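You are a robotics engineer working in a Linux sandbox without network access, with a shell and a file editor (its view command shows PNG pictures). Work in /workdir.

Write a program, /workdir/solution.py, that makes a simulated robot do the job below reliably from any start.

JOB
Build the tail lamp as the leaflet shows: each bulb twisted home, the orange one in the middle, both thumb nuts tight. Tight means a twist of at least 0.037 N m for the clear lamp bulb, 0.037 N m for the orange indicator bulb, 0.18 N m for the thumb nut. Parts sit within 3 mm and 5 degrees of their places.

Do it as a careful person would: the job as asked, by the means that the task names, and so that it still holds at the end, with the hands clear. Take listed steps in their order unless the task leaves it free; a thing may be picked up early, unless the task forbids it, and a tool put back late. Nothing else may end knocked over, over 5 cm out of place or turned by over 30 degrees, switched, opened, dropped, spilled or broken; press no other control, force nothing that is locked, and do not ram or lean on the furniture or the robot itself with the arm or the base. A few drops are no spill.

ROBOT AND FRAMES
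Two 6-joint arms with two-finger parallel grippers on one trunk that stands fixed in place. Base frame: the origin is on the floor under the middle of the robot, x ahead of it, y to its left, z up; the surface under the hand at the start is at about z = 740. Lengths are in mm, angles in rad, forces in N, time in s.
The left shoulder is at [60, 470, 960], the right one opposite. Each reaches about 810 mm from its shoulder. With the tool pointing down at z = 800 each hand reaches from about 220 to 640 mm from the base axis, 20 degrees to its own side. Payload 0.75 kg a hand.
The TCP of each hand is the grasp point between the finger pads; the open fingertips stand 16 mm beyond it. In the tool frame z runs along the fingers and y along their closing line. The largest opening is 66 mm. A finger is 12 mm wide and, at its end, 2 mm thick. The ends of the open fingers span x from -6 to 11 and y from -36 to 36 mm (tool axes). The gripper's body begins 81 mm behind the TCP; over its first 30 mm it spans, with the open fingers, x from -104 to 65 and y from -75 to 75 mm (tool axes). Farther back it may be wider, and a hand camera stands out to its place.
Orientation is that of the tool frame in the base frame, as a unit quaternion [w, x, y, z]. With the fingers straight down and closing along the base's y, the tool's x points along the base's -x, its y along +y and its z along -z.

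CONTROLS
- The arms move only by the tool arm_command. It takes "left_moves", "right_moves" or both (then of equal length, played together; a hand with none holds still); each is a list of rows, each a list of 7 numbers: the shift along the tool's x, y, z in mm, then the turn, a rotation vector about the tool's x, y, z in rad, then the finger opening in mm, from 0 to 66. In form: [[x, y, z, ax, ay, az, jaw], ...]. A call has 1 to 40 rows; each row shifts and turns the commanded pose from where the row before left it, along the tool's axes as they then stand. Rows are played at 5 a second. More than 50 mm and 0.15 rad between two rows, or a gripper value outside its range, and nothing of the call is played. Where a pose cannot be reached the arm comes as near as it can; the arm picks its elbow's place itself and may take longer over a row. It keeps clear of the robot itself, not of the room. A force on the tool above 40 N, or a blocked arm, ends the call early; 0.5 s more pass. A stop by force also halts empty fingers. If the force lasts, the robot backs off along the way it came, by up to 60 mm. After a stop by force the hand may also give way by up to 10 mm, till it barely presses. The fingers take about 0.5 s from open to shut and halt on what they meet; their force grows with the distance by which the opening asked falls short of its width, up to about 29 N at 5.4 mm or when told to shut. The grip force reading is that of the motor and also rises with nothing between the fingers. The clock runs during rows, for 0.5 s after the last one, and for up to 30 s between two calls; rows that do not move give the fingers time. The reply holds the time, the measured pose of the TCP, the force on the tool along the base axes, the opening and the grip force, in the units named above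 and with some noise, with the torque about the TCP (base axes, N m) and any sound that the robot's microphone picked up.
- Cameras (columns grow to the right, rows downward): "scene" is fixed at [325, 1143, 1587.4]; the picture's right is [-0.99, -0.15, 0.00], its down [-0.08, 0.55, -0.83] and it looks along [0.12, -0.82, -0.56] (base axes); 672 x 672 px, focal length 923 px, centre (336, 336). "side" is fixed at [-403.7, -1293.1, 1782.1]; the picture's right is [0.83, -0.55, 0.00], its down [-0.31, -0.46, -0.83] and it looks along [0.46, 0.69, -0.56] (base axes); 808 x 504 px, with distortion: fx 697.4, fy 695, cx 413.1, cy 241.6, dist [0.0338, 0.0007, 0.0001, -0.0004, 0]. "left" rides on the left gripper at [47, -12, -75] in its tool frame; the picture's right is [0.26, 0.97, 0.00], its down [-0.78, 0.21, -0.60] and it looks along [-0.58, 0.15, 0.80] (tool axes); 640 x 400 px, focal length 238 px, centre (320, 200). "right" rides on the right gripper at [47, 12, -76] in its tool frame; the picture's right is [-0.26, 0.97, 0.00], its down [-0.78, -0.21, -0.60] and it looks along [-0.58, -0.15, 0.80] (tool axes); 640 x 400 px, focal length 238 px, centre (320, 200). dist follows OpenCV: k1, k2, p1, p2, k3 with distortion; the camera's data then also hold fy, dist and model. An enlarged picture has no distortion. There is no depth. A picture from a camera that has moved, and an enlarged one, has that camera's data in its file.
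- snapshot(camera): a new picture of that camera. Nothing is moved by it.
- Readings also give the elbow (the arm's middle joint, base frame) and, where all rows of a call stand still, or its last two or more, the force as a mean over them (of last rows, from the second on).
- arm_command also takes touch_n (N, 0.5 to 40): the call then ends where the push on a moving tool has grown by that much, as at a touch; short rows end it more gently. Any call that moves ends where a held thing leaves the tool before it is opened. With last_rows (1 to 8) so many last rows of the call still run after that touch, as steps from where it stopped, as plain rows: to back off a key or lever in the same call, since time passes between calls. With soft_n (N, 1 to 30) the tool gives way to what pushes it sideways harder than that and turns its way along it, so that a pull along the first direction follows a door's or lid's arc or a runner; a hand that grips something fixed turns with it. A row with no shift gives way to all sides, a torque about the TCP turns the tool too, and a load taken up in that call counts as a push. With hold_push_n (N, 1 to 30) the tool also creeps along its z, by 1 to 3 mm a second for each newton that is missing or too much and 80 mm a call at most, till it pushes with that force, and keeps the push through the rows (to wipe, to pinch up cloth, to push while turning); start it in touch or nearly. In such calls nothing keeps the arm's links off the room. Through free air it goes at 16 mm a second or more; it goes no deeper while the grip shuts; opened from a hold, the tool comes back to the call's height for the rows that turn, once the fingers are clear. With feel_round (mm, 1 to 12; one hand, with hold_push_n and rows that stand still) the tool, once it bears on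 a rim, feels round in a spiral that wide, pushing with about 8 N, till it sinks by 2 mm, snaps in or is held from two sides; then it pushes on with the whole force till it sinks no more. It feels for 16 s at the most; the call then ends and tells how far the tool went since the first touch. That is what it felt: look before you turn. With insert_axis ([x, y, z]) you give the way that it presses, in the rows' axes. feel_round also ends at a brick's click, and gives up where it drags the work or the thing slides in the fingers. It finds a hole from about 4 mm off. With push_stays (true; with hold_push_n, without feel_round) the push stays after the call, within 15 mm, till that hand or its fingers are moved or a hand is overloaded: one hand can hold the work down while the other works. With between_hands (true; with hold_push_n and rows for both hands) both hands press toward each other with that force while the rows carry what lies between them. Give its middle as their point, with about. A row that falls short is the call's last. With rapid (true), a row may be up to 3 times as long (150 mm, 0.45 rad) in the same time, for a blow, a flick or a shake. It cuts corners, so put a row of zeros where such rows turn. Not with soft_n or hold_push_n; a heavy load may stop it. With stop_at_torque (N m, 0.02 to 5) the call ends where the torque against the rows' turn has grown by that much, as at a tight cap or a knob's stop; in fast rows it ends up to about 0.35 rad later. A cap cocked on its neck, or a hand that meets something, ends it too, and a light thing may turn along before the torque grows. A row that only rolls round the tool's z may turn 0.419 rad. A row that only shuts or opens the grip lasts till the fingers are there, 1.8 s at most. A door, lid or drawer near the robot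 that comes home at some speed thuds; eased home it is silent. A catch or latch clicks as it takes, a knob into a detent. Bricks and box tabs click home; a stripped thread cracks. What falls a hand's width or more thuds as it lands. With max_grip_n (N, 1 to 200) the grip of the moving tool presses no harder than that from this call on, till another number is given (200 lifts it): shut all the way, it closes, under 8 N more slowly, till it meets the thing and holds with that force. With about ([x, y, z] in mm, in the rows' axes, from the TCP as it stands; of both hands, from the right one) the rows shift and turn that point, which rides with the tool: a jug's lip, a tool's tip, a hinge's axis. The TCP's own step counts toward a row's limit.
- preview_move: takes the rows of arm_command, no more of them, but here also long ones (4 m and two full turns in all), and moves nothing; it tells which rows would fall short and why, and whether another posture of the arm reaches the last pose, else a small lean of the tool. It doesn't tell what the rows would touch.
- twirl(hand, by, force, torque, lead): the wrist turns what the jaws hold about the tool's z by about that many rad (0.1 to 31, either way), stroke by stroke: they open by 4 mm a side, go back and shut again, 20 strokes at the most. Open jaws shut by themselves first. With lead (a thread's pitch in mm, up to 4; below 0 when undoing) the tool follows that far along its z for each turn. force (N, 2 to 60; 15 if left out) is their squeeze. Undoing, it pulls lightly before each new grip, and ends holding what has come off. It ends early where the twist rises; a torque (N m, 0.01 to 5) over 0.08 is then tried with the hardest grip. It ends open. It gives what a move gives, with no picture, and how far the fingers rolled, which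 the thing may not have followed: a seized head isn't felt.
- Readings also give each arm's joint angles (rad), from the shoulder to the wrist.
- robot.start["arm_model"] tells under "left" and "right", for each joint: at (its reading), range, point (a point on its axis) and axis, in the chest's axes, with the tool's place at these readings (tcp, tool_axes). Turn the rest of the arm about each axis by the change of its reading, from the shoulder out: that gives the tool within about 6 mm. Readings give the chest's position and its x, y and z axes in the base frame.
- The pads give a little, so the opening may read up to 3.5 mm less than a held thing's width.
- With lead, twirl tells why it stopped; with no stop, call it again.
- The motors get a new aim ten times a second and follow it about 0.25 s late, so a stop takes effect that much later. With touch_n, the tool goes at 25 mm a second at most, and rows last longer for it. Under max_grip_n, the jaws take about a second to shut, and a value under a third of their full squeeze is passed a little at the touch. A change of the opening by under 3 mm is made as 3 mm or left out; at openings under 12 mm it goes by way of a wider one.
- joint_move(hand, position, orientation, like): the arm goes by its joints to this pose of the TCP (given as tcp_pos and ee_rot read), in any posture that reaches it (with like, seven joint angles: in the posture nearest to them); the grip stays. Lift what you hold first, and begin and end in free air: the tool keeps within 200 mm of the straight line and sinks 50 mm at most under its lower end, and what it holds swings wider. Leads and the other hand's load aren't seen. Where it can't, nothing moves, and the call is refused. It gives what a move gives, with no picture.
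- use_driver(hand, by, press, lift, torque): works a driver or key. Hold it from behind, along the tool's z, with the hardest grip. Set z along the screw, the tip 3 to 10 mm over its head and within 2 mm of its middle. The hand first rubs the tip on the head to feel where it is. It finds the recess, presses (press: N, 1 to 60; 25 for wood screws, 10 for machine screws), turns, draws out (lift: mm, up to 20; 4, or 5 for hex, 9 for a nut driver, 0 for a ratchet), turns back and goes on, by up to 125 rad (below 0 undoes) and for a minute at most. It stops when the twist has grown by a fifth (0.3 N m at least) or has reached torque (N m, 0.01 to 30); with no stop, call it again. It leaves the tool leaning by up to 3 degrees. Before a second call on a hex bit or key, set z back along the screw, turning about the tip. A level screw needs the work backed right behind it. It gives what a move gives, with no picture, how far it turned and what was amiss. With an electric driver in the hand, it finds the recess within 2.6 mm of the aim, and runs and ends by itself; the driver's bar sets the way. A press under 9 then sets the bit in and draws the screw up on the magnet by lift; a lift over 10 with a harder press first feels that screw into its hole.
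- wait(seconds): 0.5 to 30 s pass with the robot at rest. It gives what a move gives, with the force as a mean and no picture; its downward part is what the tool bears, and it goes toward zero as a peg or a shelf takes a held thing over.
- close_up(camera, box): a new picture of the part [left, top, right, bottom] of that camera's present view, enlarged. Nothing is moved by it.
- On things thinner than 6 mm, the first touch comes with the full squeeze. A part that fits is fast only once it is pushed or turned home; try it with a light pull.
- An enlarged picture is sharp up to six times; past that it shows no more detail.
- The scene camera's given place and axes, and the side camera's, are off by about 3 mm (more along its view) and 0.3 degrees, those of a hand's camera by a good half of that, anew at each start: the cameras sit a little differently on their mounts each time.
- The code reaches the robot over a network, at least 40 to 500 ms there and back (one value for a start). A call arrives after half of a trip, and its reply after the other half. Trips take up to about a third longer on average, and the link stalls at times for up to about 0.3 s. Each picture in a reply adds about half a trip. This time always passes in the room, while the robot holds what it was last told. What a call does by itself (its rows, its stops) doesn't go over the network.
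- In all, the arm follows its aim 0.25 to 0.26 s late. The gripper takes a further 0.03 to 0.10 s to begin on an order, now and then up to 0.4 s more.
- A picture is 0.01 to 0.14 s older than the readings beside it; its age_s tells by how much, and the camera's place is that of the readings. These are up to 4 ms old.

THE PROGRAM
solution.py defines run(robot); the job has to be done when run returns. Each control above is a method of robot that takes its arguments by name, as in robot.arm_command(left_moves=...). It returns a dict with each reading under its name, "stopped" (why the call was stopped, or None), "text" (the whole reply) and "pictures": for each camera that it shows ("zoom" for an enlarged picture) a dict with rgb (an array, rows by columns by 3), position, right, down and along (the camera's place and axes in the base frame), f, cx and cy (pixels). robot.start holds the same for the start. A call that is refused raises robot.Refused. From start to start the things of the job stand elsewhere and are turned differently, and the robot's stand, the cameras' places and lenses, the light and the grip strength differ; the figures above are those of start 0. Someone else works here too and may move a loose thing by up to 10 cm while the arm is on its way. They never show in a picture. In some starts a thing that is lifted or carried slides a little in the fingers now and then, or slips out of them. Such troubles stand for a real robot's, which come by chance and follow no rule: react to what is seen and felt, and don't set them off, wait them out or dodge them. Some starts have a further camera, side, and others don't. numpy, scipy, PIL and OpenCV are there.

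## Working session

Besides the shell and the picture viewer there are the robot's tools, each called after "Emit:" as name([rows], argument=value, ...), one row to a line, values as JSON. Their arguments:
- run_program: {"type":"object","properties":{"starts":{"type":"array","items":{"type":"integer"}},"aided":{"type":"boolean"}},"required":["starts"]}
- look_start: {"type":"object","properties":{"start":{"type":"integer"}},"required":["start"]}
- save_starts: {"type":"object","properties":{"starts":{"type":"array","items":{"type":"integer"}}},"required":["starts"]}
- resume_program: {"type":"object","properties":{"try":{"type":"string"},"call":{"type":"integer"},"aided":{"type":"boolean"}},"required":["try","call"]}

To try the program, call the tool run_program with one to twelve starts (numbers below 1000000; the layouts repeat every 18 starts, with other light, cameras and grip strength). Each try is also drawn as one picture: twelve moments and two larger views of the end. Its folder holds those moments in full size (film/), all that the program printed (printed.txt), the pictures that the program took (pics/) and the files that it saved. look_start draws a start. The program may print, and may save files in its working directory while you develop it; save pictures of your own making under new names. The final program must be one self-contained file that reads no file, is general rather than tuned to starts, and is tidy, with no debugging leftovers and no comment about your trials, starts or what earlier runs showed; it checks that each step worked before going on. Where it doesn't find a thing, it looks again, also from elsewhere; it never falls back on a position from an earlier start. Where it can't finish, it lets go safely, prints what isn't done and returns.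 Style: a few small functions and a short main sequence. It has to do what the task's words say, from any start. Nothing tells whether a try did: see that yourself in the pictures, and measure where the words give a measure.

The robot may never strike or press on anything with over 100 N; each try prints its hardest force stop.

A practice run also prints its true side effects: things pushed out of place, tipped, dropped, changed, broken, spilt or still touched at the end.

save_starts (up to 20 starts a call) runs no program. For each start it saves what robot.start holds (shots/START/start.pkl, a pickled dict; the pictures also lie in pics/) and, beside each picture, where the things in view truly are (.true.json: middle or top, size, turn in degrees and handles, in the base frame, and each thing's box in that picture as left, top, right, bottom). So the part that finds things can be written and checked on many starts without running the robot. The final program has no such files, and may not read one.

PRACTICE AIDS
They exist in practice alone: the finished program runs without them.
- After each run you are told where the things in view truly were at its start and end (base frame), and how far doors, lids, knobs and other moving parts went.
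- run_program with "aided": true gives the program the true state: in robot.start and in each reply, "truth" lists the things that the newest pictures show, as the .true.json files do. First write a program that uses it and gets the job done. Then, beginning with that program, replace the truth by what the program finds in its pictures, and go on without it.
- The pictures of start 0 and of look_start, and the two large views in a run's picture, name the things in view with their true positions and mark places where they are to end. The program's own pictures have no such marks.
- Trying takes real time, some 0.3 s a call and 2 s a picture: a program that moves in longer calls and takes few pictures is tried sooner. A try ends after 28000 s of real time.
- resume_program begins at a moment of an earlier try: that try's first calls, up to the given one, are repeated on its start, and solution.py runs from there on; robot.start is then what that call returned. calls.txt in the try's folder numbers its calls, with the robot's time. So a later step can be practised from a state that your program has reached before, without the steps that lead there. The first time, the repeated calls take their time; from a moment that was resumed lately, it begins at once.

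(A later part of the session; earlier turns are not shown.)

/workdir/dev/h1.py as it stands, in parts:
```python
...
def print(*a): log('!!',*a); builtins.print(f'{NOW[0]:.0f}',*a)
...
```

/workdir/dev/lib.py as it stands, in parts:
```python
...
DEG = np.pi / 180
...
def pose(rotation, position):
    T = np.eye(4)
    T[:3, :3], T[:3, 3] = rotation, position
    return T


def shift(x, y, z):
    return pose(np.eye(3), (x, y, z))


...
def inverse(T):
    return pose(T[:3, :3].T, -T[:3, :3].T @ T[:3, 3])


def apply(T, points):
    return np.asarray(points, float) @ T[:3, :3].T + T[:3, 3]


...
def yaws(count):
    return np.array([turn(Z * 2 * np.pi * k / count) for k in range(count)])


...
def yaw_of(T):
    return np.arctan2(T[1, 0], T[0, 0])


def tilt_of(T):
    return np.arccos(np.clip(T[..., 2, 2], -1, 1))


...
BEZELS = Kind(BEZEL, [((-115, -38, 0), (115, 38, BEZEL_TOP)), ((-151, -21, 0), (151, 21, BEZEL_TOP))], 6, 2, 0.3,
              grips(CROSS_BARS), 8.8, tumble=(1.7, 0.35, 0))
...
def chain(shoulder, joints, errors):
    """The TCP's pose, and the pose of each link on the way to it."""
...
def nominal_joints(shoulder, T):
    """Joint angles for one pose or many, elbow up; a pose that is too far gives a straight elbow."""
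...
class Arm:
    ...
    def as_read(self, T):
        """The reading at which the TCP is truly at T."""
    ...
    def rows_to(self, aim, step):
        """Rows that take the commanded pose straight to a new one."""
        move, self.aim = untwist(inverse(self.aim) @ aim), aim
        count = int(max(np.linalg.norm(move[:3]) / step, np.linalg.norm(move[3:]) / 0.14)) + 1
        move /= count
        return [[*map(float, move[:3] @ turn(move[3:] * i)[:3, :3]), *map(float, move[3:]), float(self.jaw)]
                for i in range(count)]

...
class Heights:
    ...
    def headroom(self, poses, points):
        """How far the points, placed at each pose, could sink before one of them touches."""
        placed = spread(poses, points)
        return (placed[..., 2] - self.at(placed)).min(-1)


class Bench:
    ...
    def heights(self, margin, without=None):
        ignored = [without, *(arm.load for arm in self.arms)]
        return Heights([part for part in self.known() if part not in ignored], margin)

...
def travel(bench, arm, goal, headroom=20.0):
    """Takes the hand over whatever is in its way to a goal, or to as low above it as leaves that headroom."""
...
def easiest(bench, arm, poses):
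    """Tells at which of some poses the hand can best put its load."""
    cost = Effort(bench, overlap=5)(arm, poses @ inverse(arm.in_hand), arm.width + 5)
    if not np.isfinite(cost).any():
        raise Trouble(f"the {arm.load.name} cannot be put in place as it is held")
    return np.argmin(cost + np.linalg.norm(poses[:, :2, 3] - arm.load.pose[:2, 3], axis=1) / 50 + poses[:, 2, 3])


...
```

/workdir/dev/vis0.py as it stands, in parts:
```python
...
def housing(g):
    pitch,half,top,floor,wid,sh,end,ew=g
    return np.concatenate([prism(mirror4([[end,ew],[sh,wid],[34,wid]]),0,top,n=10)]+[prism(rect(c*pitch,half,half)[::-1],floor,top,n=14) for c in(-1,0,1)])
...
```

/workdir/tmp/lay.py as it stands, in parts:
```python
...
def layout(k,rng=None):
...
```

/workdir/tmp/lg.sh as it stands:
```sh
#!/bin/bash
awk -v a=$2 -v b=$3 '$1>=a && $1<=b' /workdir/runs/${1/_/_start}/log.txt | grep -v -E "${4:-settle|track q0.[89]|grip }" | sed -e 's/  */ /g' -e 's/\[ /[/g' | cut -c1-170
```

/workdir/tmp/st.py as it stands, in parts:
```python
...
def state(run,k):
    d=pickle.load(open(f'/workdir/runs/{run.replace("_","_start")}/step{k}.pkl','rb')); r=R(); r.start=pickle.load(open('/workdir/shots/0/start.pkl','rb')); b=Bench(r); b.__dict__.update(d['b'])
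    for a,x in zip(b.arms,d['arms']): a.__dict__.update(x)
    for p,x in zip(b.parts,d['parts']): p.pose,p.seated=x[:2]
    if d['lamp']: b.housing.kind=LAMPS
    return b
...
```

```bash
cd /workdir; tmp/lg.sh 050_826818 2780 3420 'zzz'; tmp/lg.sh 050_826818 0 780 | grep -i -E "bez|!!"
```

```text
 2781 track q0.95 n133 d [-1. -2.2 0.5 -0. 0. -0.1] true [444. 60. 763.] y-91 t0 #205
 2781 sits orange lens q0.75 n590 at [442.5 54.1 756.3] d [-1.9 -2.1 0.2 0.1 1. -0.2] true [444. 51. 778.] y-91 t0 #206
 2781 home True [0.1 0.9 -0.2] t1
 2783 == 9 mount clear lens (call 1376) 234MB
 2788 cand LENSES [434.8 375.2] 0.41/0.76 0.25/0.41 0.17/0.32 #207
 2792 plan left q [-0.4 0.8 1.6 0.2 1. 0.7] lean 18.0 None
 2798 pick clear lens q0.88 n348 at [434.9 375.3 739.3] d [-0.1 0.1 -0.4 -0. 0. 0.1] true [436. 373. 762.] y20 t0 #208
 2803 settle left 1x [0.2 -0.2 -0.5 0.1 -0.3 -0.1] Fz 3.6
 2804 grip left 55.5 18.3
 2806 refit_load clear lens q0.84 n269 at [436.1 375.8 768.4] d [0.1 0.6 -0.4 0.6 -0.7 0.1] true [436. 374. 792.] y20 t0 #209
 2814 refit_load clear lens q0.74 n237 at [442. -10.7 814.1] d [-0.7 0.1 0. -0.1 0.8 -0.1] true [443. -13. 837.] y179 t1 #210
 2823 settle left 2x [-0.3 0.3 0.8 0.1 0.2 0.1] Fz 0.2
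 2826 settle left 2x [0.2 -0.4 0.8 -0.1 -0.1 -0.1] Fz 2.2
 2830 shove 3x [-0.6 -0.5] [2.7 -1.1 -1. 0.1] Fz -1.5
 2840 track q0.95 n160 d [-1.4 -1.2 0.1 -0. -0.1 -0.5] true [442. 61. 763.] y-91 t0 #211
 2840 sits clear lens q0.53 n409 at [438.6 -12.7 755.5] d [-1.8 -2.8 -1. -1.4 0.5 -0.2] true [441. -15. 778.] y179 t0 #212
 2840 home True [-1. 0.4 -1.2] t2
 2842 == 10 mount bezel (call 1411) 234MB
 2850 cand BEZELS [562. 225.9] 0.29/0.66 0.18/0.56 0.16/0.53 #213
 2853 cand BEZELS [562.8 225.9] 0.39/0.71 0.11/0.40 0.06/0.27 #214
 2859 plan left q [-0.4 1. 1.2 0.1 0.6 -0.3] lean 18.0 None
 2861 pick bezel q0.86 n305 at [562. 226.3 738.9] d [-0.2 -0.8 -0.6 -0.1 -0.2 -0.1] true [563. 224. 744.] y82 t0 #215
 2868 settle left 2x [-0.6 -0.2 -0.1 0. 0.1 -0.2] Fz 0.7
 2869 grip left 8.4 23.7
 2871 refit_load bezel q0.89 n201 at [560.9 228.2 764.8] d [0.1 0.4 -0.2 -0.3 -0.3 -0. ] true [562. 226. 770.] y82 t1 #216
 2875 refit_load bezel q0.85 n214 at [442.9 58.7 815.9] d [0.3 -0.9 -3.1 -14.8 -1.6 0.2] true [444. 57. 821.] y89 t14 #217
 2906 settle left 20x [0.6 -0.6 1.7 -0.1 -0.4 0.1] Fz 7.2
 2921 lower 12x [-0.3 1.5 -4.4 -0.3 0.1 -0.1] Fz 14.6 q [-0.9 0.8 1.4 0.7 0.8 -1.4]
 2938 track q0.37 n63 d [0.2 -4.3 0.1 0. -0. 1.7] true [441. 61. 763.] y-91 t0 #218
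 2952 track q0.22 n50 d [0.7 -1. -0.1 0. 0. 0.2] true [441. 61. 763.] y-91 t0 #219
 2960 cand LAMPS [438.3 53.7] 0.19/0.43 0.10/0.28 0.09/0.25 #220
 2963 cand LAMPS [617.1 -110.5] 0.11/0.32 0.10/0.30 0.02/0.08 #221
 2966 cand LAMPS [433.7 59.7] 0.16/0.42 0.11/0.36 0.09/0.28 #222
 2969 cand LAMPS [430.8 49.4] 0.13/0.34 0.10/0.35 0.07/0.24 #223
 2973 cand LAMPS [296.9 70.2] 0.03/0.10 0.03/0.09 0.01/0.03 #224
 2989 cand LAMPS [432.3 53.7] 0.10/0.26 0.07/0.19 0.05/0.14 #225
 2992 cand LAMPS [438.3 51. ] 0.25/0.59 0.19/0.56 0.15/0.45 #226
 2996 sits bezel q0.39 n118 at [438.5 50.8 760. ] d [3.9 -2.5 -2.6 3. 1. 0.2] true [433. 51. 780.] y92 t5 #227
 2996 !! mount, bezel: the bezel is not seen where it should be
 3015 track q0.41 n94 d [9.2 151.5 -0. -0. 0. 5.5] true [441. 61. 763.] y-91 t0 #228
 3023 cand LAMPS [438.3 54.1] 0.19/0.44 0.10/0.29 0.08/0.23 #229
 3026 cand LAMPS [424.5 36.7] 0.13/0.42 0.13/0.41 0.10/0.30 #230
 3029 cand LAMPS [431.8 51.2] 0.19/0.46 0.17/0.50 0.16/0.43 #231
 3032 cand LAMPS [431.2 54.2] 0.15/0.38 0.11/0.38 0.04/0.13 #232
 3036 cand LAMPS [354.8 7.9] 0.03/0.11 0.02/0.05 0.02/0.06 #233
 3053 cand LAMPS [134.5 4.6] 0.14/0.38 0.14/0.36 0.14/0.37 #234
 3056 cand LAMPS [438.2 50.8] 0.21/0.51 0.14/0.41 0.14/0.42 #235
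 3110 fallen bezel True q0.41 n584 at [438.3 50.6 765.4] t2 true [433. 51. 780.] y92 t5 #236
 3110 confirm q0.53 n107 at [437.9 51.3 767.4] t2 #237
 3110 home False [-0.4 0.3 1.5] t2
 3110 plan None
 3110 pull_clear
 3110 !! mount, bezel: no hand can get at the bezel
 3118 track q0.29 n53 d [3.3 -0.3 0.1 -0. -0.1 1.8] true [441. 61. 763.] y-91 t0 #238
 3122 cand HOUSINGS [439.7 54.7] 0.18/0.47 0.18/0.41 0.08/0.27 #239
 3125 cand HOUSINGS [797.9 57.6] 0.07/0.31 0.07/0.29 0.05/0.24 #240
 3128 cand HOUSINGS [439.7 54.9] 0.16/0.58 0.10/0.43 0.07/0.29 #241
 3135 cand HOUSINGS [431.4 48.7] 0.11/0.31 0.08/0.26 0.05/0.16 #242
 3138 cand HOUSINGS [315. 52.6] 0.05/0.21 0.05/0.21 0.05/0.18 #243
 3154 cand HOUSINGS [434.2 58.1] 0.10/0.39 0.09/0.34 0.07/0.30 #244
 3158 cand HOUSINGS [440.2 57.7] 0.15/0.55 0.08/0.29 0.07/0.25 #245
 3305 cand HOUSINGS [707. -133.2] 0.08/0.32 0.06/0.25 0.05/0.21 #246
 3312 cand HOUSINGS [210.3 -419.2] 0.14/0.45 0.12/0.38 0.11/0.39 #247
 3326 cand HOUSINGS [205.3 374.5] 0.08/0.27 0.07/0.29 0.07/0.27 #248
 3329 cand HOUSINGS [205.6 396.5] 0.07/0.30 0.06/0.25 0.04/0.17 #249
 3333 cand HOUSINGS [205.7 389.3] 0.11/0.37 0.11/0.34 0.07/0.23 #250
 3346 cand HOUSINGS [209.9 -456.5] 0.14/0.40 0.13/0.39 0.13/0.37 #251
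 3352 cand HOUSINGS [304.3 -702.4] 0.08/0.28 0.07/0.28 0.06/0.25 #252
 3357 cand HOUSINGS [209.8 -492. ] 0.11/0.29 0.09/0.27 0.08/0.24 #253
 3357 !! mount, bezel: the housing is nowhere to be seen
 3377 track q0.57 n85 d [-3.7 1.4 0. 0. 0. -0.2] true [441. 61. 763.] y-91 t0 #254
 3413 fallen bezel True q0.42 n597 at [438.3 54.6 767. ] t3 true [433. 51. 780.] y92 t5 #255
 3413 confirm q0.48 n126 at [438. 54.7 766.6] t1 #256
 3413 home True [-1.9 0.3 0.5] t1
 3415 == 11 mount nut (call 1681) 234MB
 258 cand BEZELS [561.7 226.8] 0.26/0.62 0.16/0.49 0.15/0.47 #2
 261 cand BEZELS [561.6 227. ] 0.26/0.63 0.17/0.48 0.10/0.41 #3
 265 cand BEZELS [561.5 227. ] 0.26/0.63 0.13/0.40 0.11/0.34 #4
 268 cand BEZELS [561.7 227. ] 0.29/0.68 0.20/0.55 0.10/0.41 #5
 271 cand BEZELS [561.6 227.2] 0.26/0.61 0.16/0.48 0.15/0.50 #6
 274 cand BEZELS [561.7 227.1] 0.26/0.61 0.17/0.51 0.11/0.35 #7
 291 cand BEZELS [696.3 -131.3] 0.08/0.35 0.07/0.30 0.06/0.28 #8
 294 cand BEZELS [709. -141.4] 0.08/0.35 0.07/0.33 0.07/0.30 #9
 638 cand BEZELS [562. 226.9] 0.27/0.62 0.16/0.48 0.15/0.47 #40
 642 cand BEZELS [561.5 227.2] 0.24/0.60 0.14/0.43 0.13/0.41 #41
 645 cand BEZELS [561.7 227.2] 0.26/0.63 0.18/0.51 0.09/0.39 #42
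 648 cand BEZELS [561.7 227.1] 0.27/0.65 0.18/0.52 0.12/0.40 #43
 651 cand BEZELS [561.7 227.1] 0.28/0.68 0.17/0.51 0.16/0.55 #44
 654 cand BEZELS [561.8 227. ] 0.30/0.69 0.22/0.55 0.11/0.41 #45
 657 cand BEZELS [562.3 227. ] 0.29/0.68 0.18/0.50 0.11/0.35 #46
 660 cand BEZELS [561.7 227.2] 0.28/0.66 0.19/0.55 0.14/0.54 #47
 778 !! survey, housing: the bezel is nowhere to be seen
```

```bash
cd /workdir; cat tmp/fv.py; cat tmp/fw.py; python3 tmp/fw.py 2 1 050_826818:2 050_826818:216 050_826818:217 050_826818:218 050_826818:227
```

```text
"""fv.py cols crop run:num ...  -> tmp/a.png"""
import sys,pickle,glob,os; sys.path[:0]=['/workdir/dev','/workdir/tmp']
import lib; from lib import *; from mont import mont
np.set_printoptions(precision=1,suppress=True,linewidth=200)
def dv(A,B): return untwist(inverse(A)@B)*[1,1,1,57.3,57.3,57.3]
class D(dict): __getattr__=dict.get
def ld(f):
    if ':' in f: r,n=f.split(':'); f=glob.glob(f'/workdir/runs/{r.replace("_","_start")}/f{int(n):03d}_*.pk')[0]
    d=D(pickle.load(open(f,'rb'))); V=[]
    for raw,cam,free in d.views:
        raw['rgb']=cv2.imdecode(raw['rgb'],1); v=View(raw,cam); v.rgb=raw['rgb']; v.free=np.unpackbits(free)[:v.free.size].reshape(v.free.shape); V.append(v)
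    d['views']=V; d['S']=getattr(lib,d.shape); d['id']=f.split('/')[-2].replace('start','')+':'+str(int(os.path.basename(f)[1:4])); return d
def draw(v,shape,T,size=320,txt='',margin=1.35,dots=True):
    P,N=shape.outline(apply(inverse(T),v.camera[:3,3])); U=v.project(apply(T,P)); Uc=np.clip(U,0,v.free.shape[::-1]); c=(Uc.min(0)+Uc.max(0))/2; sc=size/(np.ptp(Uc,axis=0).max()*margin)
    im=v.rgb[:,:,::-1].copy(); im[v.free<.5]=im[v.free<.5]*.7+[50,0,0]
    M=np.c_[np.eye(2)*sc,size/2-c*sc]; im=cv2.warpAffine(im,M,(size,size),flags=cv2.INTER_CUBIC)
    for u in (U*sc+M[:,2])[:len(U)*dots]:
        if np.abs(u).max()<5000: cv2.circle(im,tuple(int(round(x)) for x in u),1,(0,255,0),-1)
    cv2.putText(im,txt,(3,14),0,.5,(0,255,255),1); return im
def files(pat): return sorted(glob.glob('/workdir/runs/'+pat+'.pk'))
if __name__=='__main__':
    mont([draw(v,d.S,d.pose,int(sys.argv[2]),f'{d.id} q{d.q:.2f}') for d in map(ld,sys.argv[3:]) for v in d.views],int(sys.argv[1]),'/workdir/tmp/a.png')
"""fw.py cols scale run:num ... -> whole views with the fit drawn"""
from fv import *
def whole(v,shape,T,txt=''):
    im=v.rgb[:,:,::-1].copy(); P,_=shape.outline(apply(inverse(T),v.camera[:3,3]))
    for u in v.project(apply(T,P)): cv2.circle(im,tuple(int(x) for x in np.clip(u,-999,999)),1,(0,255,0),-1)
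    cv2.putText(im,txt,(3,18),0,.7,(0,0,255),2); return im
if __name__=='__main__':
    mont([whole(v,d.S,d.pose,f'{d.id} q{d.q:.2f}') for d in map(ld,sys.argv[3:]) for v in d.views],int(sys.argv[1]),'/workdir/tmp/a.png',float(sys.argv[2]))
```

View /workdir/tmp/a.png

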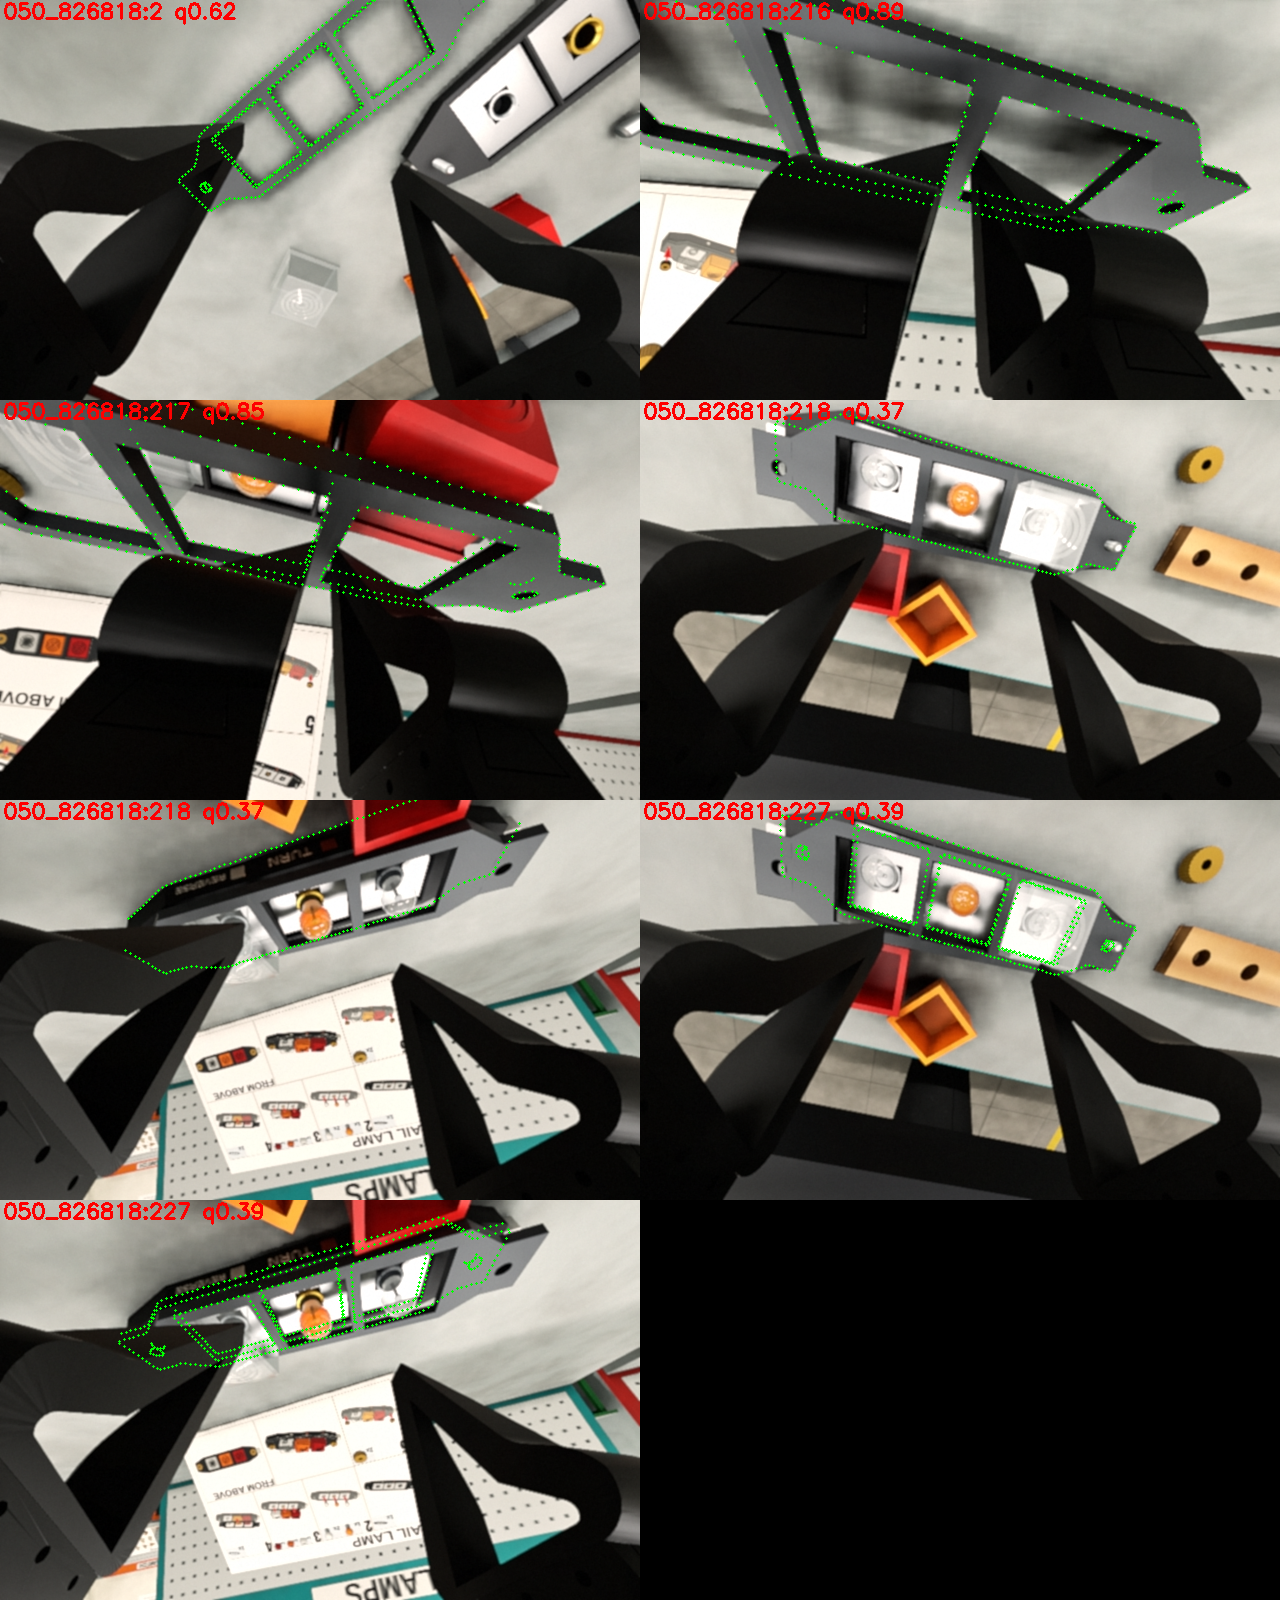

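```bash
cd /workdir; ls runs/050_start826818 | grep -v '\.pk$' | head -30; awk '{print}' runs/050_start826818/calls.txt | sed -n 1425,1440p | cut -c1-400; cat tmp/st.py
```

```text
calls.txt
film
film.png
log.txt
pics
printed.txt
solution.py
step1.pkl
step10.pkl
step11.pkl
step15.pkl
step2.pkl
step3.pkl
step4.pkl
step5.pkl
step6.pkl
step7.pkl
step8.pkl
step9.pkl
1425 2870.9 s arm_command
1426 2871.0 s snapshot
1427 2875.4 s arm_command
1428 2875.5 s snapshot
1429 2876.6 s snapshot
1430 2878.4 s arm_command
1431 2879.6 s arm_command
1432 2880.8 s arm_command
1433 2882.2 s arm_command
1434 2883.4 s arm_command
1435 2884.6 s arm_command
1436 2885.8 s arm_command
1437 2887.0 s arm_command
1438 2888.2 s arm_command
1439 2889.4 s arm_command
1440 2890.6 s arm_command
import sys; sys.path.insert(0,'/workdir/tmp'); from fv import *
class R: pass
def state(run,k):
    d=pickle.load(open(f'/workdir/runs/{run.replace("_","_start")}/step{k}.pkl','rb')); r=R(); r.start=pickle.load(open('/workdir/shots/0/start.pkl','rb')); b=Bench(r); b.__dict__.update(d['b'])
    for a,x in zip(b.arms,d['arms']): a.__dict__.update(x)
    for p,x in zip(b.parts,d['parts']): p.pose,p.seated=x[:2]
    if d['lamp']: b.housing.kind=LAMPS
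    return b
def lean(T): return np.degrees(np.arccos(-T[...,2,2]-1e-9))
```

```bash
cd /workdir; cat > tmp/q20.py <<'E'
from st import *
b=state('050_826818',10); arm=b.arms[0]; bez=b.parts[1]
d=ld('050_826818:216'); tcp=d.views[0].camera@inverse(arm.eye)
arm.reading=arm.aim=arm.as_read(tcp); arm.load=bez; bez.pose=d.pose; arm.in_hand=inverse(arm.tcp)@d.pose; arm.jaw=0; arm.width=8.4
seats=b.housing.pose@shift(0,0,64)@yaws(2); k=easiest(b,arm,seats)
def drive(arm,aims,step):
    for A in aims:
        n=len(arm.rows_to(A,step)); q=nominal_joints(arm.shoulder,A); T=chain(arm.shoulder,q,arm.errors)[0]; P=T@arm.in_hand
        print(n,np.round(q/DEG),P[:3,3],round(yaw_of(P)/DEG),round(tilt_of(P)/DEG),round(b.heights(0).headroom(P,BEZELS.points)), round(apply(P,BEZELS.points)[:,2].min()))
lib.drive=drive
travel(b,arm,seats[k]@inverse(arm.in_hand),16)
d=ld('050_826818:217'); T=d.views[0].camera@inverse(arm.eye); print((T@arm.in_hand)[:3,3],d.pose[:3,3])
E
cd tmp; python3 q20.py
```

```text
2 [-23.  49.  70.   5.  45. -18.] [560.9 228.2 798.9] -98 1 58 798
1 [-26.  47.  71.   6.  46. -22.] [547.4 208.9 811.4] -98 1 70 810
1 [-29.  47.  71.   7.  47. -26.] [534.  189.6 815.8] -97 2 75 815
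1 [-32.  46.  72.   8.  48. -30.] [520.6 170.3 820.2] -96 2 20 819
1 [-35.  46.  72.   9.  49. -35.] [507.2 151.1 820.7] -95 2 21 819
1 [-37.  46.  71.  10.  50. -39.] [493.9 131.8 820.7] -95 1 20 820
1 [-40.  46.  71.  11.  51. -43.] [480.7 112.5 821.3] -94 1 21 820
1 [-43.  47.  70.  12.  52. -47.] [467.5  93.2 821.3] -93 1 21 820
1 [-46.  47.  69.  14.  53. -52.] [454.4  74.  821.6] -92 1 21 821
1 [-49.  48.  67.  15.  54. -56.] [441.3  54.7 821.5] -91 0 21 821
1 [-49.  49.  68.  15.  53. -56.] [441.3  54.7 816.8] -91 0 16 817
[444.1  59.  819.1] [442.9  58.7 815.9]
```

```bash
cd /workdir; grep -E "track|==" runs/050_start432795/log.txt | head -24 | sed -e 's/  */ /g' | cut -c1-120; tmp/lg.sh 050_432795 1432 1560 zzz;  tmp/lg.sh 050_432795 2245 2700 | grep -E "plan|!!"; cat tmp/lay.py
```

```text
 0 == 0 survey housing (call 0) 93MB
 1286 == 1 mount clear bulb (call 528) 245MB
 1430 track q0.94 n408 d [ 0.4 0.3 0.2 -0.1 -0. 0.1] true [244. 135. 763.] y-85 t0 #50
 1432 == 2 tighten clear bulb (call 606) 245MB
 1557 track q0.96 n324 d [-0.3 -2.3 0.1 -0. 0. 0.7] true [241. 135. 763.] y-84 t0 #57
 1559 == 3 mount orange bulb (call 675) 245MB
 1652 track q0.90 n406 d [-0.1 -0.3 -0.3 0. 0. -0.1] true [241. 135. 763.] y-84 t0 #64
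 1654 == 4 tighten orange bulb (call 726) 245MB
 1784 track q0.75 n324 d [-0.4 -4.9 0.3 0.1 0. 1.2] true [236. 134. 763.] y-83 t0 #72
 1786 == 5 mount clear bulb (call 807) 245MB
 1858 track q0.86 n473 d [ 1.3 -0.7 0.1 0. -0.2 -0.1] true [236. 133. 763.] y-83 t0 #79
 1860 == 6 tighten clear bulb (call 846) 245MB
 1998 track q0.81 n434 d [ 1.1 -4.5 -0.1 0. -0. -2.2] true [231. 131. 763.] y-86 t0 #86
 2000 == 7 mount red lens (call 927) 245MB
 2254 track q0.87 n515 d [ 0.1 -0.2 0.1 -0. 0.1 0. ] true [231. 131. 763.] y-86 t0 #105
 2707 track q0.86 n514 d [-0.1 -0.1 -0.1 -0.1 0. -0. ] true [231. 131. 763.] y-86 t0 #132
 3176 track q0.92 n520 d [ 0.1 0. 0. -0. -0. 0. ] true [231. 131. 763.] y-86 t0 #159
 3647 track q0.88 n520 d [-0.2 0.1 0.3 0. 0. 0. ] true [231. 131. 763.] y-86 t0 #186
 4118 track q0.88 n520 d [ 0.1 -0.1 -0.2 -0. -0. -0. ] true [231. 131. 763.] y-86 t0 #213
 4375 track q0.86 n525 d [-0. 0.3 0.1 0. -0. 0. ] true [231. 131. 763.] y-86 t0 #229
 4842 track q0.87 n534 d [ 0. -0.1 0.1 0. 0. -0. ] true [231. 131. 763.] y-86 t0 #256
 5311 track q0.86 n512 d [ 0. -0.1 -0.1 -0. -0. 0. ] true [231. 131. 763.] y-86 t0 #283
 5804 track q0.89 n528 d [-0.1 -0.1 -0.1 -0. -0. 0. ] true [231. 131. 763.] y-86 t0 #310
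 6153 == 15 leave housing (call 3069) 245MB
 1432 == 2 tighten clear bulb (call 606) 245MB
 1453 settle right 1x [0.2 -0. -0.6 -0.3 -0.1 0. ] Fz 3.9
 1456 grip right 7.2 21.7
 1456 range left [-1. 0.5 2. -0. 0.7 -2.7] 5.4 lean 0.0
 1463 centred clear bulb q0.60 n57 at [242.3 193. 780.3] d [0.5 0.5 0.2 -0.1 -0.1 84.9] true [239. 194. 771.] y30 t0 #52
 1485 centred clear bulb q0.65 n63 at [241.7 194. 781.3] d [-0.6 0.9 1. 0. -0. 0.4] true [239. 194. 771.] y30 t0 #53
 1486 settle left 1x [-0.1 -0.7 1.1 -0.3 0.1 -0.1] Fz 0.4
 1498 stroke 6 8 11 7 9 -7 | 7(w24.4 g22.8) -11 [-1.8 0.4 0.5]
 1498 centred clear bulb q0.68 n61 at [241.6 193.5 781.2] d [-0.1 -0.5 -0.2 -0. 0. 0.3] true [239. 194. 770.] y-33 t0 #54
 1500 settle left 2x [0.6 -0.5 0.1 -0. -0.3 -0.1] Fz -3.7
 1514 stroke | 22(w24.4 g23.5) 14 14 11 -6 [-1.3 -0.8 0.6]
 1514 centred clear bulb q0.60 n52 at [239.4 194.2 780.4] d [-2.2 0.7 -0.8 0. 0. -0.1] true [237. 194. 770.] y-62 t0 #55
 1517 settle left 2x [-0.5 -0.8 0.6 -0. -0.1 0. ] Fz -1.3
 1527 stroke | 12(w24.4 g23.2) 40 -4 [-1.5 0. 0.3]
 1527 centred clear bulb q0.64 n57 at [239.3 194.3 780.1] d [-0.1 0.1 -0.3 -0. 0. -0.3] true [236. 194. 770.] y-74 t0 #56
 1529 settle left 1x [0.3 0.2 0.8 -0. 0. 0.3] Fz -3.3
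 1537 stroke | 59(w24.4 g23.1) 4 [-1.1 0.8 0.2]
 1557 track q0.96 n324 d [-0.3 -2.3 0.1 -0. 0. 0.7] true [241. 135. 763.] y-84 t0 #57
 1557 sits clear bulb q0.73 n142 at [238.6 193.7 779.9] d [-0.2 -0. -0.4 0. -0.1 0. ] true [236. 194. 770.] y-74 t0 #58
 1557 home True [-0. 0.2 -0.4] t0
 1559 == 3 mount orange bulb (call 675) 245MB
 2245 !! mount, red lens: the red lens is nowhere to be seen
 2292 plan left q [-0.7 0.7 1.7 -0.2 0.9 -0.6] lean 9.0 [334.8 210. 0. ]
 2357 plan left q [-0.7 0.7 1.7 -0.2 0.9 -0.6] lean 9.0 [334.8 210. 0. ]
 2421 plan left q [-0.8 0.7 1.7 0.1 0.9 0.6] lean 9.0 [334.8 210. 0. ]
 2483 plan left q [-0.9 0.8 1.6 0.2 1. 0.5] lean 18.0 [334.8 210. 0. ]
 2552 plan left q [-0.7 0.6 1.8 -0. 0.7 -1.8] lean 0.0 [334.8 210. 0. ]
 2624 plan left q [-0.7 0.6 1.8 -0. 0.7 -0.8] lean 0.0 [334.8 210. 0. ]
import sys,pickle,json,glob,time; sys.path[:0]=['/workdir/dev','/workdir/tmp']
from lib import *
np.set_printoptions(precision=0,suppress=True,linewidth=200)
KINDS=dict(housing=HOUSINGS,block=BLOCKS,bezel=BEZELS,lens=LENSES,nut=NUTS,bulb=BULBS)
class R: pass
def layout(k,rng=None):
    r=R(); r.start=pickle.load(open(f'/workdir/shots/{k}/start.pkl','rb')); b=Bench(r); b.parts=[]
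    for f in glob.glob(f'/workdir/shots/{k}/pics/*.true.json'):
        d=json.load(open(f)); d=d if isinstance(d,list) else d.get('things',d)
        for t in d:
            kk=KINDS.get(t['name'].split()[-1]); T=flat(*t['centre'][:2],t['yaw']*DEG if kk is not BULBS or rng is None else rng.uniform(0,7))
            if kk and not any(gap(p.pose,T)<15 for p in b.parts): b.parts.append(Part(t['name'],kk)); b.parts[-1].pose=T@shift(8.5*(kk is HOUSINGS)+11*(kk is BULBS),0,0)@kk.rests[0]
    b.housing=[p for p in b.parts if p.kind is HOUSINGS][0]
    ahead=np.concatenate([apply(p.pose,p.kind.points)[:,0] for p in b.parts]); b.front,b.back=ahead.min(),max(ahead.max(),b.back)
    return b
def lean(T): return np.degrees(np.arccos(-T[2,2]-1e-9))
if __name__=='__main__':
  rng=np.random.default_rng(int(sys.argv[1])) if sys.argv[1:] else None
  for k in range(18):
    b=layout(k,rng); H=b.housing.pose; s=f'{k:2d} '; t0=time.time(); sg=np.sign(H[1,0])
    for p in sorted(b.parts,key=lambda p:p.name.split()[-1]):
        same=sorted([q for q in b.parts if q.name==p.name],key=lambda q:q.pose[1,3]); e=(2*same.index(p)-1)*sg
        if p.kind is BULBS: seats=shift(0 if 'orange' in p.name else e*PITCH,0,42)@yaws(24)
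        elif p.kind is LENSES: seats=shift(dict(r=-1,o=0,c=1)[p.name[0]]*PITCH,0,16)@yaws(2)
        elif p.kind is NUTS: seats=shift(e*STUD_X,0,44)@yaws(24)
        elif p.kind is BEZELS: seats=shift(0,0,56)@yaws(2)
        else: continue
        s+=p.name.split()[-1][:2]+':'; P0=p.pose
        try:
            for i in range(4):
                arm,side,hold,spot=plan(b,p,H@seats); s+=arm.side[0].upper()+f'{lean(p.pose@hold):.0f}'
                if spot is None: break
                p.pose=spot
        except Trouble: s+='FAIL'
        s+=' '; p.pose=P0
    print(s,round(time.time()-t0,1))
```

```bash
cd /workdir; for r in runs/045_start* runs/049_start* runs/050_start*; do s=${r##*start}; echo -n "${r#runs/} L$((s%18)) "; awk '/==/{k=$3} /track/{match($0,/true \[[^]]*\] y[-0-9]*/); v[k]=substr($0,RSTART+5,RLENGTH-5)} END{print v[1],v[6],v[10],v[12],v[14]}' $r/log.txt | sed -e 's/763\.//g' -e 's/\.//g' -e 's/  */ /g'; done; cd tmp; python3 - <<'E'
from lay import *
for k in range(18):
    b=layout(k); H=b.housing.pose; print(k,H[:2,3],round(yaw_of(H)/DEG),round(b.front),round(b.back), end=' | ')
E
```

```text
045_start301508 L8 [404 37 ] y-87 [414 39 ] y-89 [411 38 ] y-89 [408 38 ] y-89 
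045_start423118 L10 [408 12 ] y-96 [410 8 ] y-95 [408 8 ] y-95 [407 9 ] y-95 [407 4 ] y-94
045_start625445 L17 [344 152 ] y76 [344 151 ] y77 [341 151 ] y77 [345 145 ] y79 [343 146 ] y79
045_start734978 L2 [400 108 ] y-90 [400 108 ] y-91 [397 112 ] y-91 
045_start769338 L0 [504 2 ] y-87 [502 0 ] y-86 [500 -2 ] y-87 [498 -1 ] y-86 [484 -14 ] y-86
045_start814676 L14 [429 125 ] y-90 
045_start872997 L15 [359 23 ] y72 [364 26 ] y71 [363 27 ] y71 [362 30 ] y71 [327 38 ] y79
045_start875223 L9 [407 106 ] y-95 [408 108 ] y-97 
049_start158015 L11 [459 -41 ] y-93 [459 -39 ] y-96 
049_start293962 L4 [419 11 ] y93 [416 10 ] y92 [414 12 ] y92 
049_start34381 L1 [490 88 ] y-81 [482 89 ] y-82 [484 101 ] y-83 [481 101 ] y-83 [473 97 ] y-87
049_start549453 L3 [244 135 ] y-85 [244 133 ] y-87 [242 135 ] y-87 
049_start610232 L14 [429 125 ] y-90 [431 128 ] y-90 [430 129 ] y-90 [429 130 ] y-89 [424 134 ] y-92
049_start765751 L13 [365 18 ] y80 [366 14 ] y78 [371 13 ] y77 [373 12 ] y78 [372 12 ] y79
050_start231186 L12 [415 50 ] y116 [416 52 ] y116 [419 52 ] y116 [417 53 ] y116 [418 53 ] y115
050_start432795 L3 [244 135 ] y-85 [231 131 ] y-86 
050_start485602 L16 [301 -32 ] y116 [308 -30 ] y118 [308 -26 ] y118 [308 -26 ] y118 [307 -25 ] y119
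050_start531767 L11 [458 -41 ] y-93 [453 -38 ] y-94 [450 -36 ] y-95 [446 -35 ] y-94 [445 -34 ] y-94
050_start765833 L5 [353 125 ] y-92 [357 126 ] y-92 [356 126 ] y-91 [357 127 ] y-91 [355 126 ] y-92
050_start826818 L6 [450 58 ] y-90 [446 58 ] y-91 [441 61 ] y-91 
050_start932389 L7 [317 -63 ] y76 [320 -63 ] y76 [318 -61 ] y75 [319 -58 ] y75 [322 -57 ] y74
050_start941814 L0 [505 3 ] y-87 [508 6 ] y-90 [504 8 ] y-90 [504 9 ] y-90 [503 8 ] y-91
0 [505.  -5.] -87 337 707 | 1 [491.  80.] -81 274 697 | 2 [400. 100.] -90 241 594 | 3 [245. 127.] -85 197 570 | 4 [418.  20.] 93 246 595 | 5 [353. 117.] -92 175 579 | 6 [450.  50.] -90 274 625 | 7 [319. -54.] 76 200 613 | 8 [404.  29.] -87 224 592 | 9 [406.  98.] -95 238 619 | 10 [407.   4.] -96 236 589 | 11 [458. -49.] -93 286 684 | 12 [411.  58.] 116 299 627 | 13 [366.  27.] 80 196 570 | 14 [429. 116.] -90 288 681 | 15 [362.  30.] 72 231 602 | 16 [297. -24.] 116 206 570 | 17 [346. 160.] 76 190 574 | 
```

```bash
cd /workdir; for r in runs/04[589]_start* runs/050_start*; do echo -n "${r#runs/}: "; grep -B1 -E "sits bezel|fallen bezel" $r/log.txt | grep -oE "(track|sits bezel|fallen bezel \w+) q[0-9.]* n[0-9]*" | tr '\n' ' '; echo; done; t=$(grep "== 10" runs/050_start531767/log.txt | awk '{print $1}'); tmp/lg.sh 050_531767 $t $((t+230)) zzz
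```

```text
045_start301508: 
045_start423118: 
045_start625445: 
045_start734978: 
045_start769338: 
045_start814676: 
045_start872997: 
045_start875223: 
048_start875223: 
049_start158015: 
049_start293962: track q0.95 n229 fallen bezel True q0.86 n1255 track q0.90 n157 fallen bezel True q0.75 n1168 track q0.82 n179 sits bezel q0.53 n496 
049_start34381: track q0.96 n191 fallen bezel True q0.89 n1304 track q0.86 n185 fallen bezel True q0.84 n1301 track q0.85 n210 sits bezel q0.57 n584 
049_start549453: track q0.59 n105 fallen bezel True q0.88 n1291 track q0.59 n142 fallen bezel True q0.86 n1254 fallen bezel True q0.90 n1183 sits bezel q0.38 n351 track q0.56 n114 fallen bezel False q0.38 n558 fallen bezel False q0.58 n550 fallen bezel False q0.55 n660 fallen bezel False q0.49 n635 fallen bezel False q0.51 n590 fallen bezel False q0.40 n492 fallen bezel False q0.60 n730 fallen bezel False q0.50 n709 fallen bezel False q0.51 n781 fallen bezel False q0.59 n851 fallen bezel False q0.57 n917 fallen bezel False q0.47 n616 fallen bezel False q0.52 n640 fallen bezel False q0.38 n451 track q0.76 n172 fallen bezel False q0.42 n573 fallen bezel False q0.58 n435 fallen bezel False q0.55 n582 fallen bezel False q0.49 n725 fallen bezel False q0.44 n603 fallen bezel False q0.60 n699 fallen bezel False q0.66 n764 fallen bezel False q0.51 n684 fallen bezel False q0.55 n671 fallen bezel False q0.57 n837 fallen bezel False q0.43 n685 fallen bezel False q0.56 n701 fallen bezel False q0.56 n741 fallen bezel True q0.52 n685 
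049_start610232: track q0.73 n185 fallen bezel True q0.71 n1048 track q0.73 n145 fallen bezel False q0.38 n623 fallen bezel False q0.22 n258 fallen bezel True q0.65 n938 track q0.69 n139 sits bezel q0.61 n662 
049_start765751: track q0.78 n171 fallen bezel True q0.65 n878 track q0.95 n213 fallen bezel True q0.79 n1167 track q0.83 n208 sits bezel q0.56 n554 
050_start231186: track q0.73 n156 sits bezel q0.82 n249 
050_start432795: 
050_start485602: track q0.79 n174 sits bezel q0.76 n269 
050_start531767: track q0.75 n138 sits bezel q0.76 n218 track q0.75 n157 fallen bezel True q0.56 n787 
050_start765833: track q0.97 n213 fallen bezel True q0.89 n1366 track q0.77 n190 sits bezel q0.77 n264 
050_start826818: sits bezel q0.39 n118 fallen bezel True q0.41 n584 track q0.57 n85 fallen bezel True q0.42 n597 
050_start932389: track q0.85 n208 sits bezel q0.73 n249 
050_start941814: track q0.74 n128 sits bezel q0.75 n224 
 3404 == 10 mount bezel (call 1663) 229MB
 3408 cand BEZELS [627.6 -71.5] 0.41/0.86 0.24/0.67 0.22/0.65 #202
 3416 plan right q [0.6 1.3 0.8 -0.5 0.7 0.9] lean 36.0 None
 3419 pick bezel q0.93 n322 at [628.4 -72.2 739.8] d [-0.8 -0.7 -0.1 0.1 -0. 0.1] true [615. -82. 744.] y96 t0 #203
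 3427 settle right 2x [-0.5 0.7 0.6 -0.1 -0. 0. ] Fz 4.9
 3428 grip right 8.4 23.0
 3430 refit_load bezel q0.75 n192 at [626. -73.3 762.1] d [0.9 0.1 -0.2 0.2 -0.2 0. ] true [613. -83. 767.] y96 t1 #204
 3434 refit_load bezel q0.77 n196 at [464. -37.6 804.3] d [0.6 -0.2 -0.1 -0.1 -0. -0.1] true [451. -46. 809.] y85 t1 #205
 3447 settle right 3x [-0. -0.8 0.3 -0.1 -0.3 -0.2] Fz 1.2
 3452 lower 4x [0.2 -0. -0.1 -0.2 -0.3 0.1] Fz -0.3 q [1. 0.9 1.3 -0.8 0.8 1.6]
 3462 track q0.75 n138 d [0.4 0.1 -0.4 0. -0. -0. ] true [450. -36. 763.] y-95 t0 #206
 3462 sits bezel q0.76 n218 at [460.4 -35.8 761.3] d [-0.3 -0.3 -0.9 3.8 -0.4 -0. ] true [449. -46. 766.] y85 t0 #207
 3462 home False [-0.3 0.8 -0.5] t4
 3462 !! mount, bezel: the bezel does not sit in its place
 3479 track q0.75 n157 d [-0.6 -0.3 0.2 -0. 0.1 -0.1] true [450. -36. 763.] y-95 t0 #208
 3508 fallen bezel True q0.56 n787 at [460.6 -36.3 765.9] t1 true [449. -46. 766.] y85 t0 #209
 3508 confirm q0.86 n224 at [460.3 -35.7 765.3] t2 #210
 3508 home True [-0.1 0.2 -0.7] t2
 3510 == 11 mount nut (call 1722) 229MB
 3513 cand NUTS [312. -162.5] 0.88/0.91 0.16/0.44 0.15/0.38 #211
 3519 plan left q [-1.2 1.3 0.7 0.2 0.6 -0.5] lean 36.0 None
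 3534 pick nut q0.91 n79 at [312.5 -162.4 739.9] d [0.3 0.5 -0.1 -0. 0. -0.7] true [299. -170. 748.] y-88 t0 #212
 3550 settle left 8x [-0.8 -0. -0.7 0.1 -0.1 -0.1] Fz 0.9
 3551 grip left 26.2 18.4
 3553 refit_load nut q0.91 n53 at [311. -159.1 759.3] d [-0.4 0.4 -0.4 0.3 0.6 -0.1] true [298. -167. 767.] y-90 t1 #213
 3559 refit_load nut q0.84 n49 at [469.8 94.3 812.8] d [-0. 0.4 0.2 0.1 -0. 0. ] true [459. 84. 821.] y-129 t1 #214
 3562 stud q0.83 n43 d [-0. 0.3] #215
 3571 settle left 4x [0.2 -0.5 -0. 0.1 -0.1 -0.2] Fz -0.8
 3581 lower 8x [0.5 -1.7 0.2 -0.4 0. 0.4] Fz 3.8 q [-0.5 0.9 1.3 -0.9 0.9 1.6]
 3595 track q0.77 n139 d [-0.2 -0.3 -0.3 0.1 -0.1 -0. ] true [450. -36. 763.] y-95 t0 #216
 3595 sits nut q0.96 n138 at [470. 98.8 777.3] d [-0.2 -0.3 -0.9 0.1 0.8 0.1] true [460. 90. 786.] y-130 t0 #217
 3595 home True [0.1 -0.1 -0.3] t1
 3597 == 12 tighten nut (call 1771) 229MB
 3620 settle right 1x [-0.6 -0.4 -0.9 -0.1 -0. 0.1] Fz 2.1
 3623 grip right 7.3 17.9
 3623 range left [-0.7 1.1 0.8 -0.1 1.2 -2.7] 5.4 lean 0.0
 3629 centred nut q0.86 n76 at [470.8 98. 776. ] d [0.8 0.9 5.9 -0.1 0.2 93.9] true [460. 90. 786.] y-130 t0 #218
```

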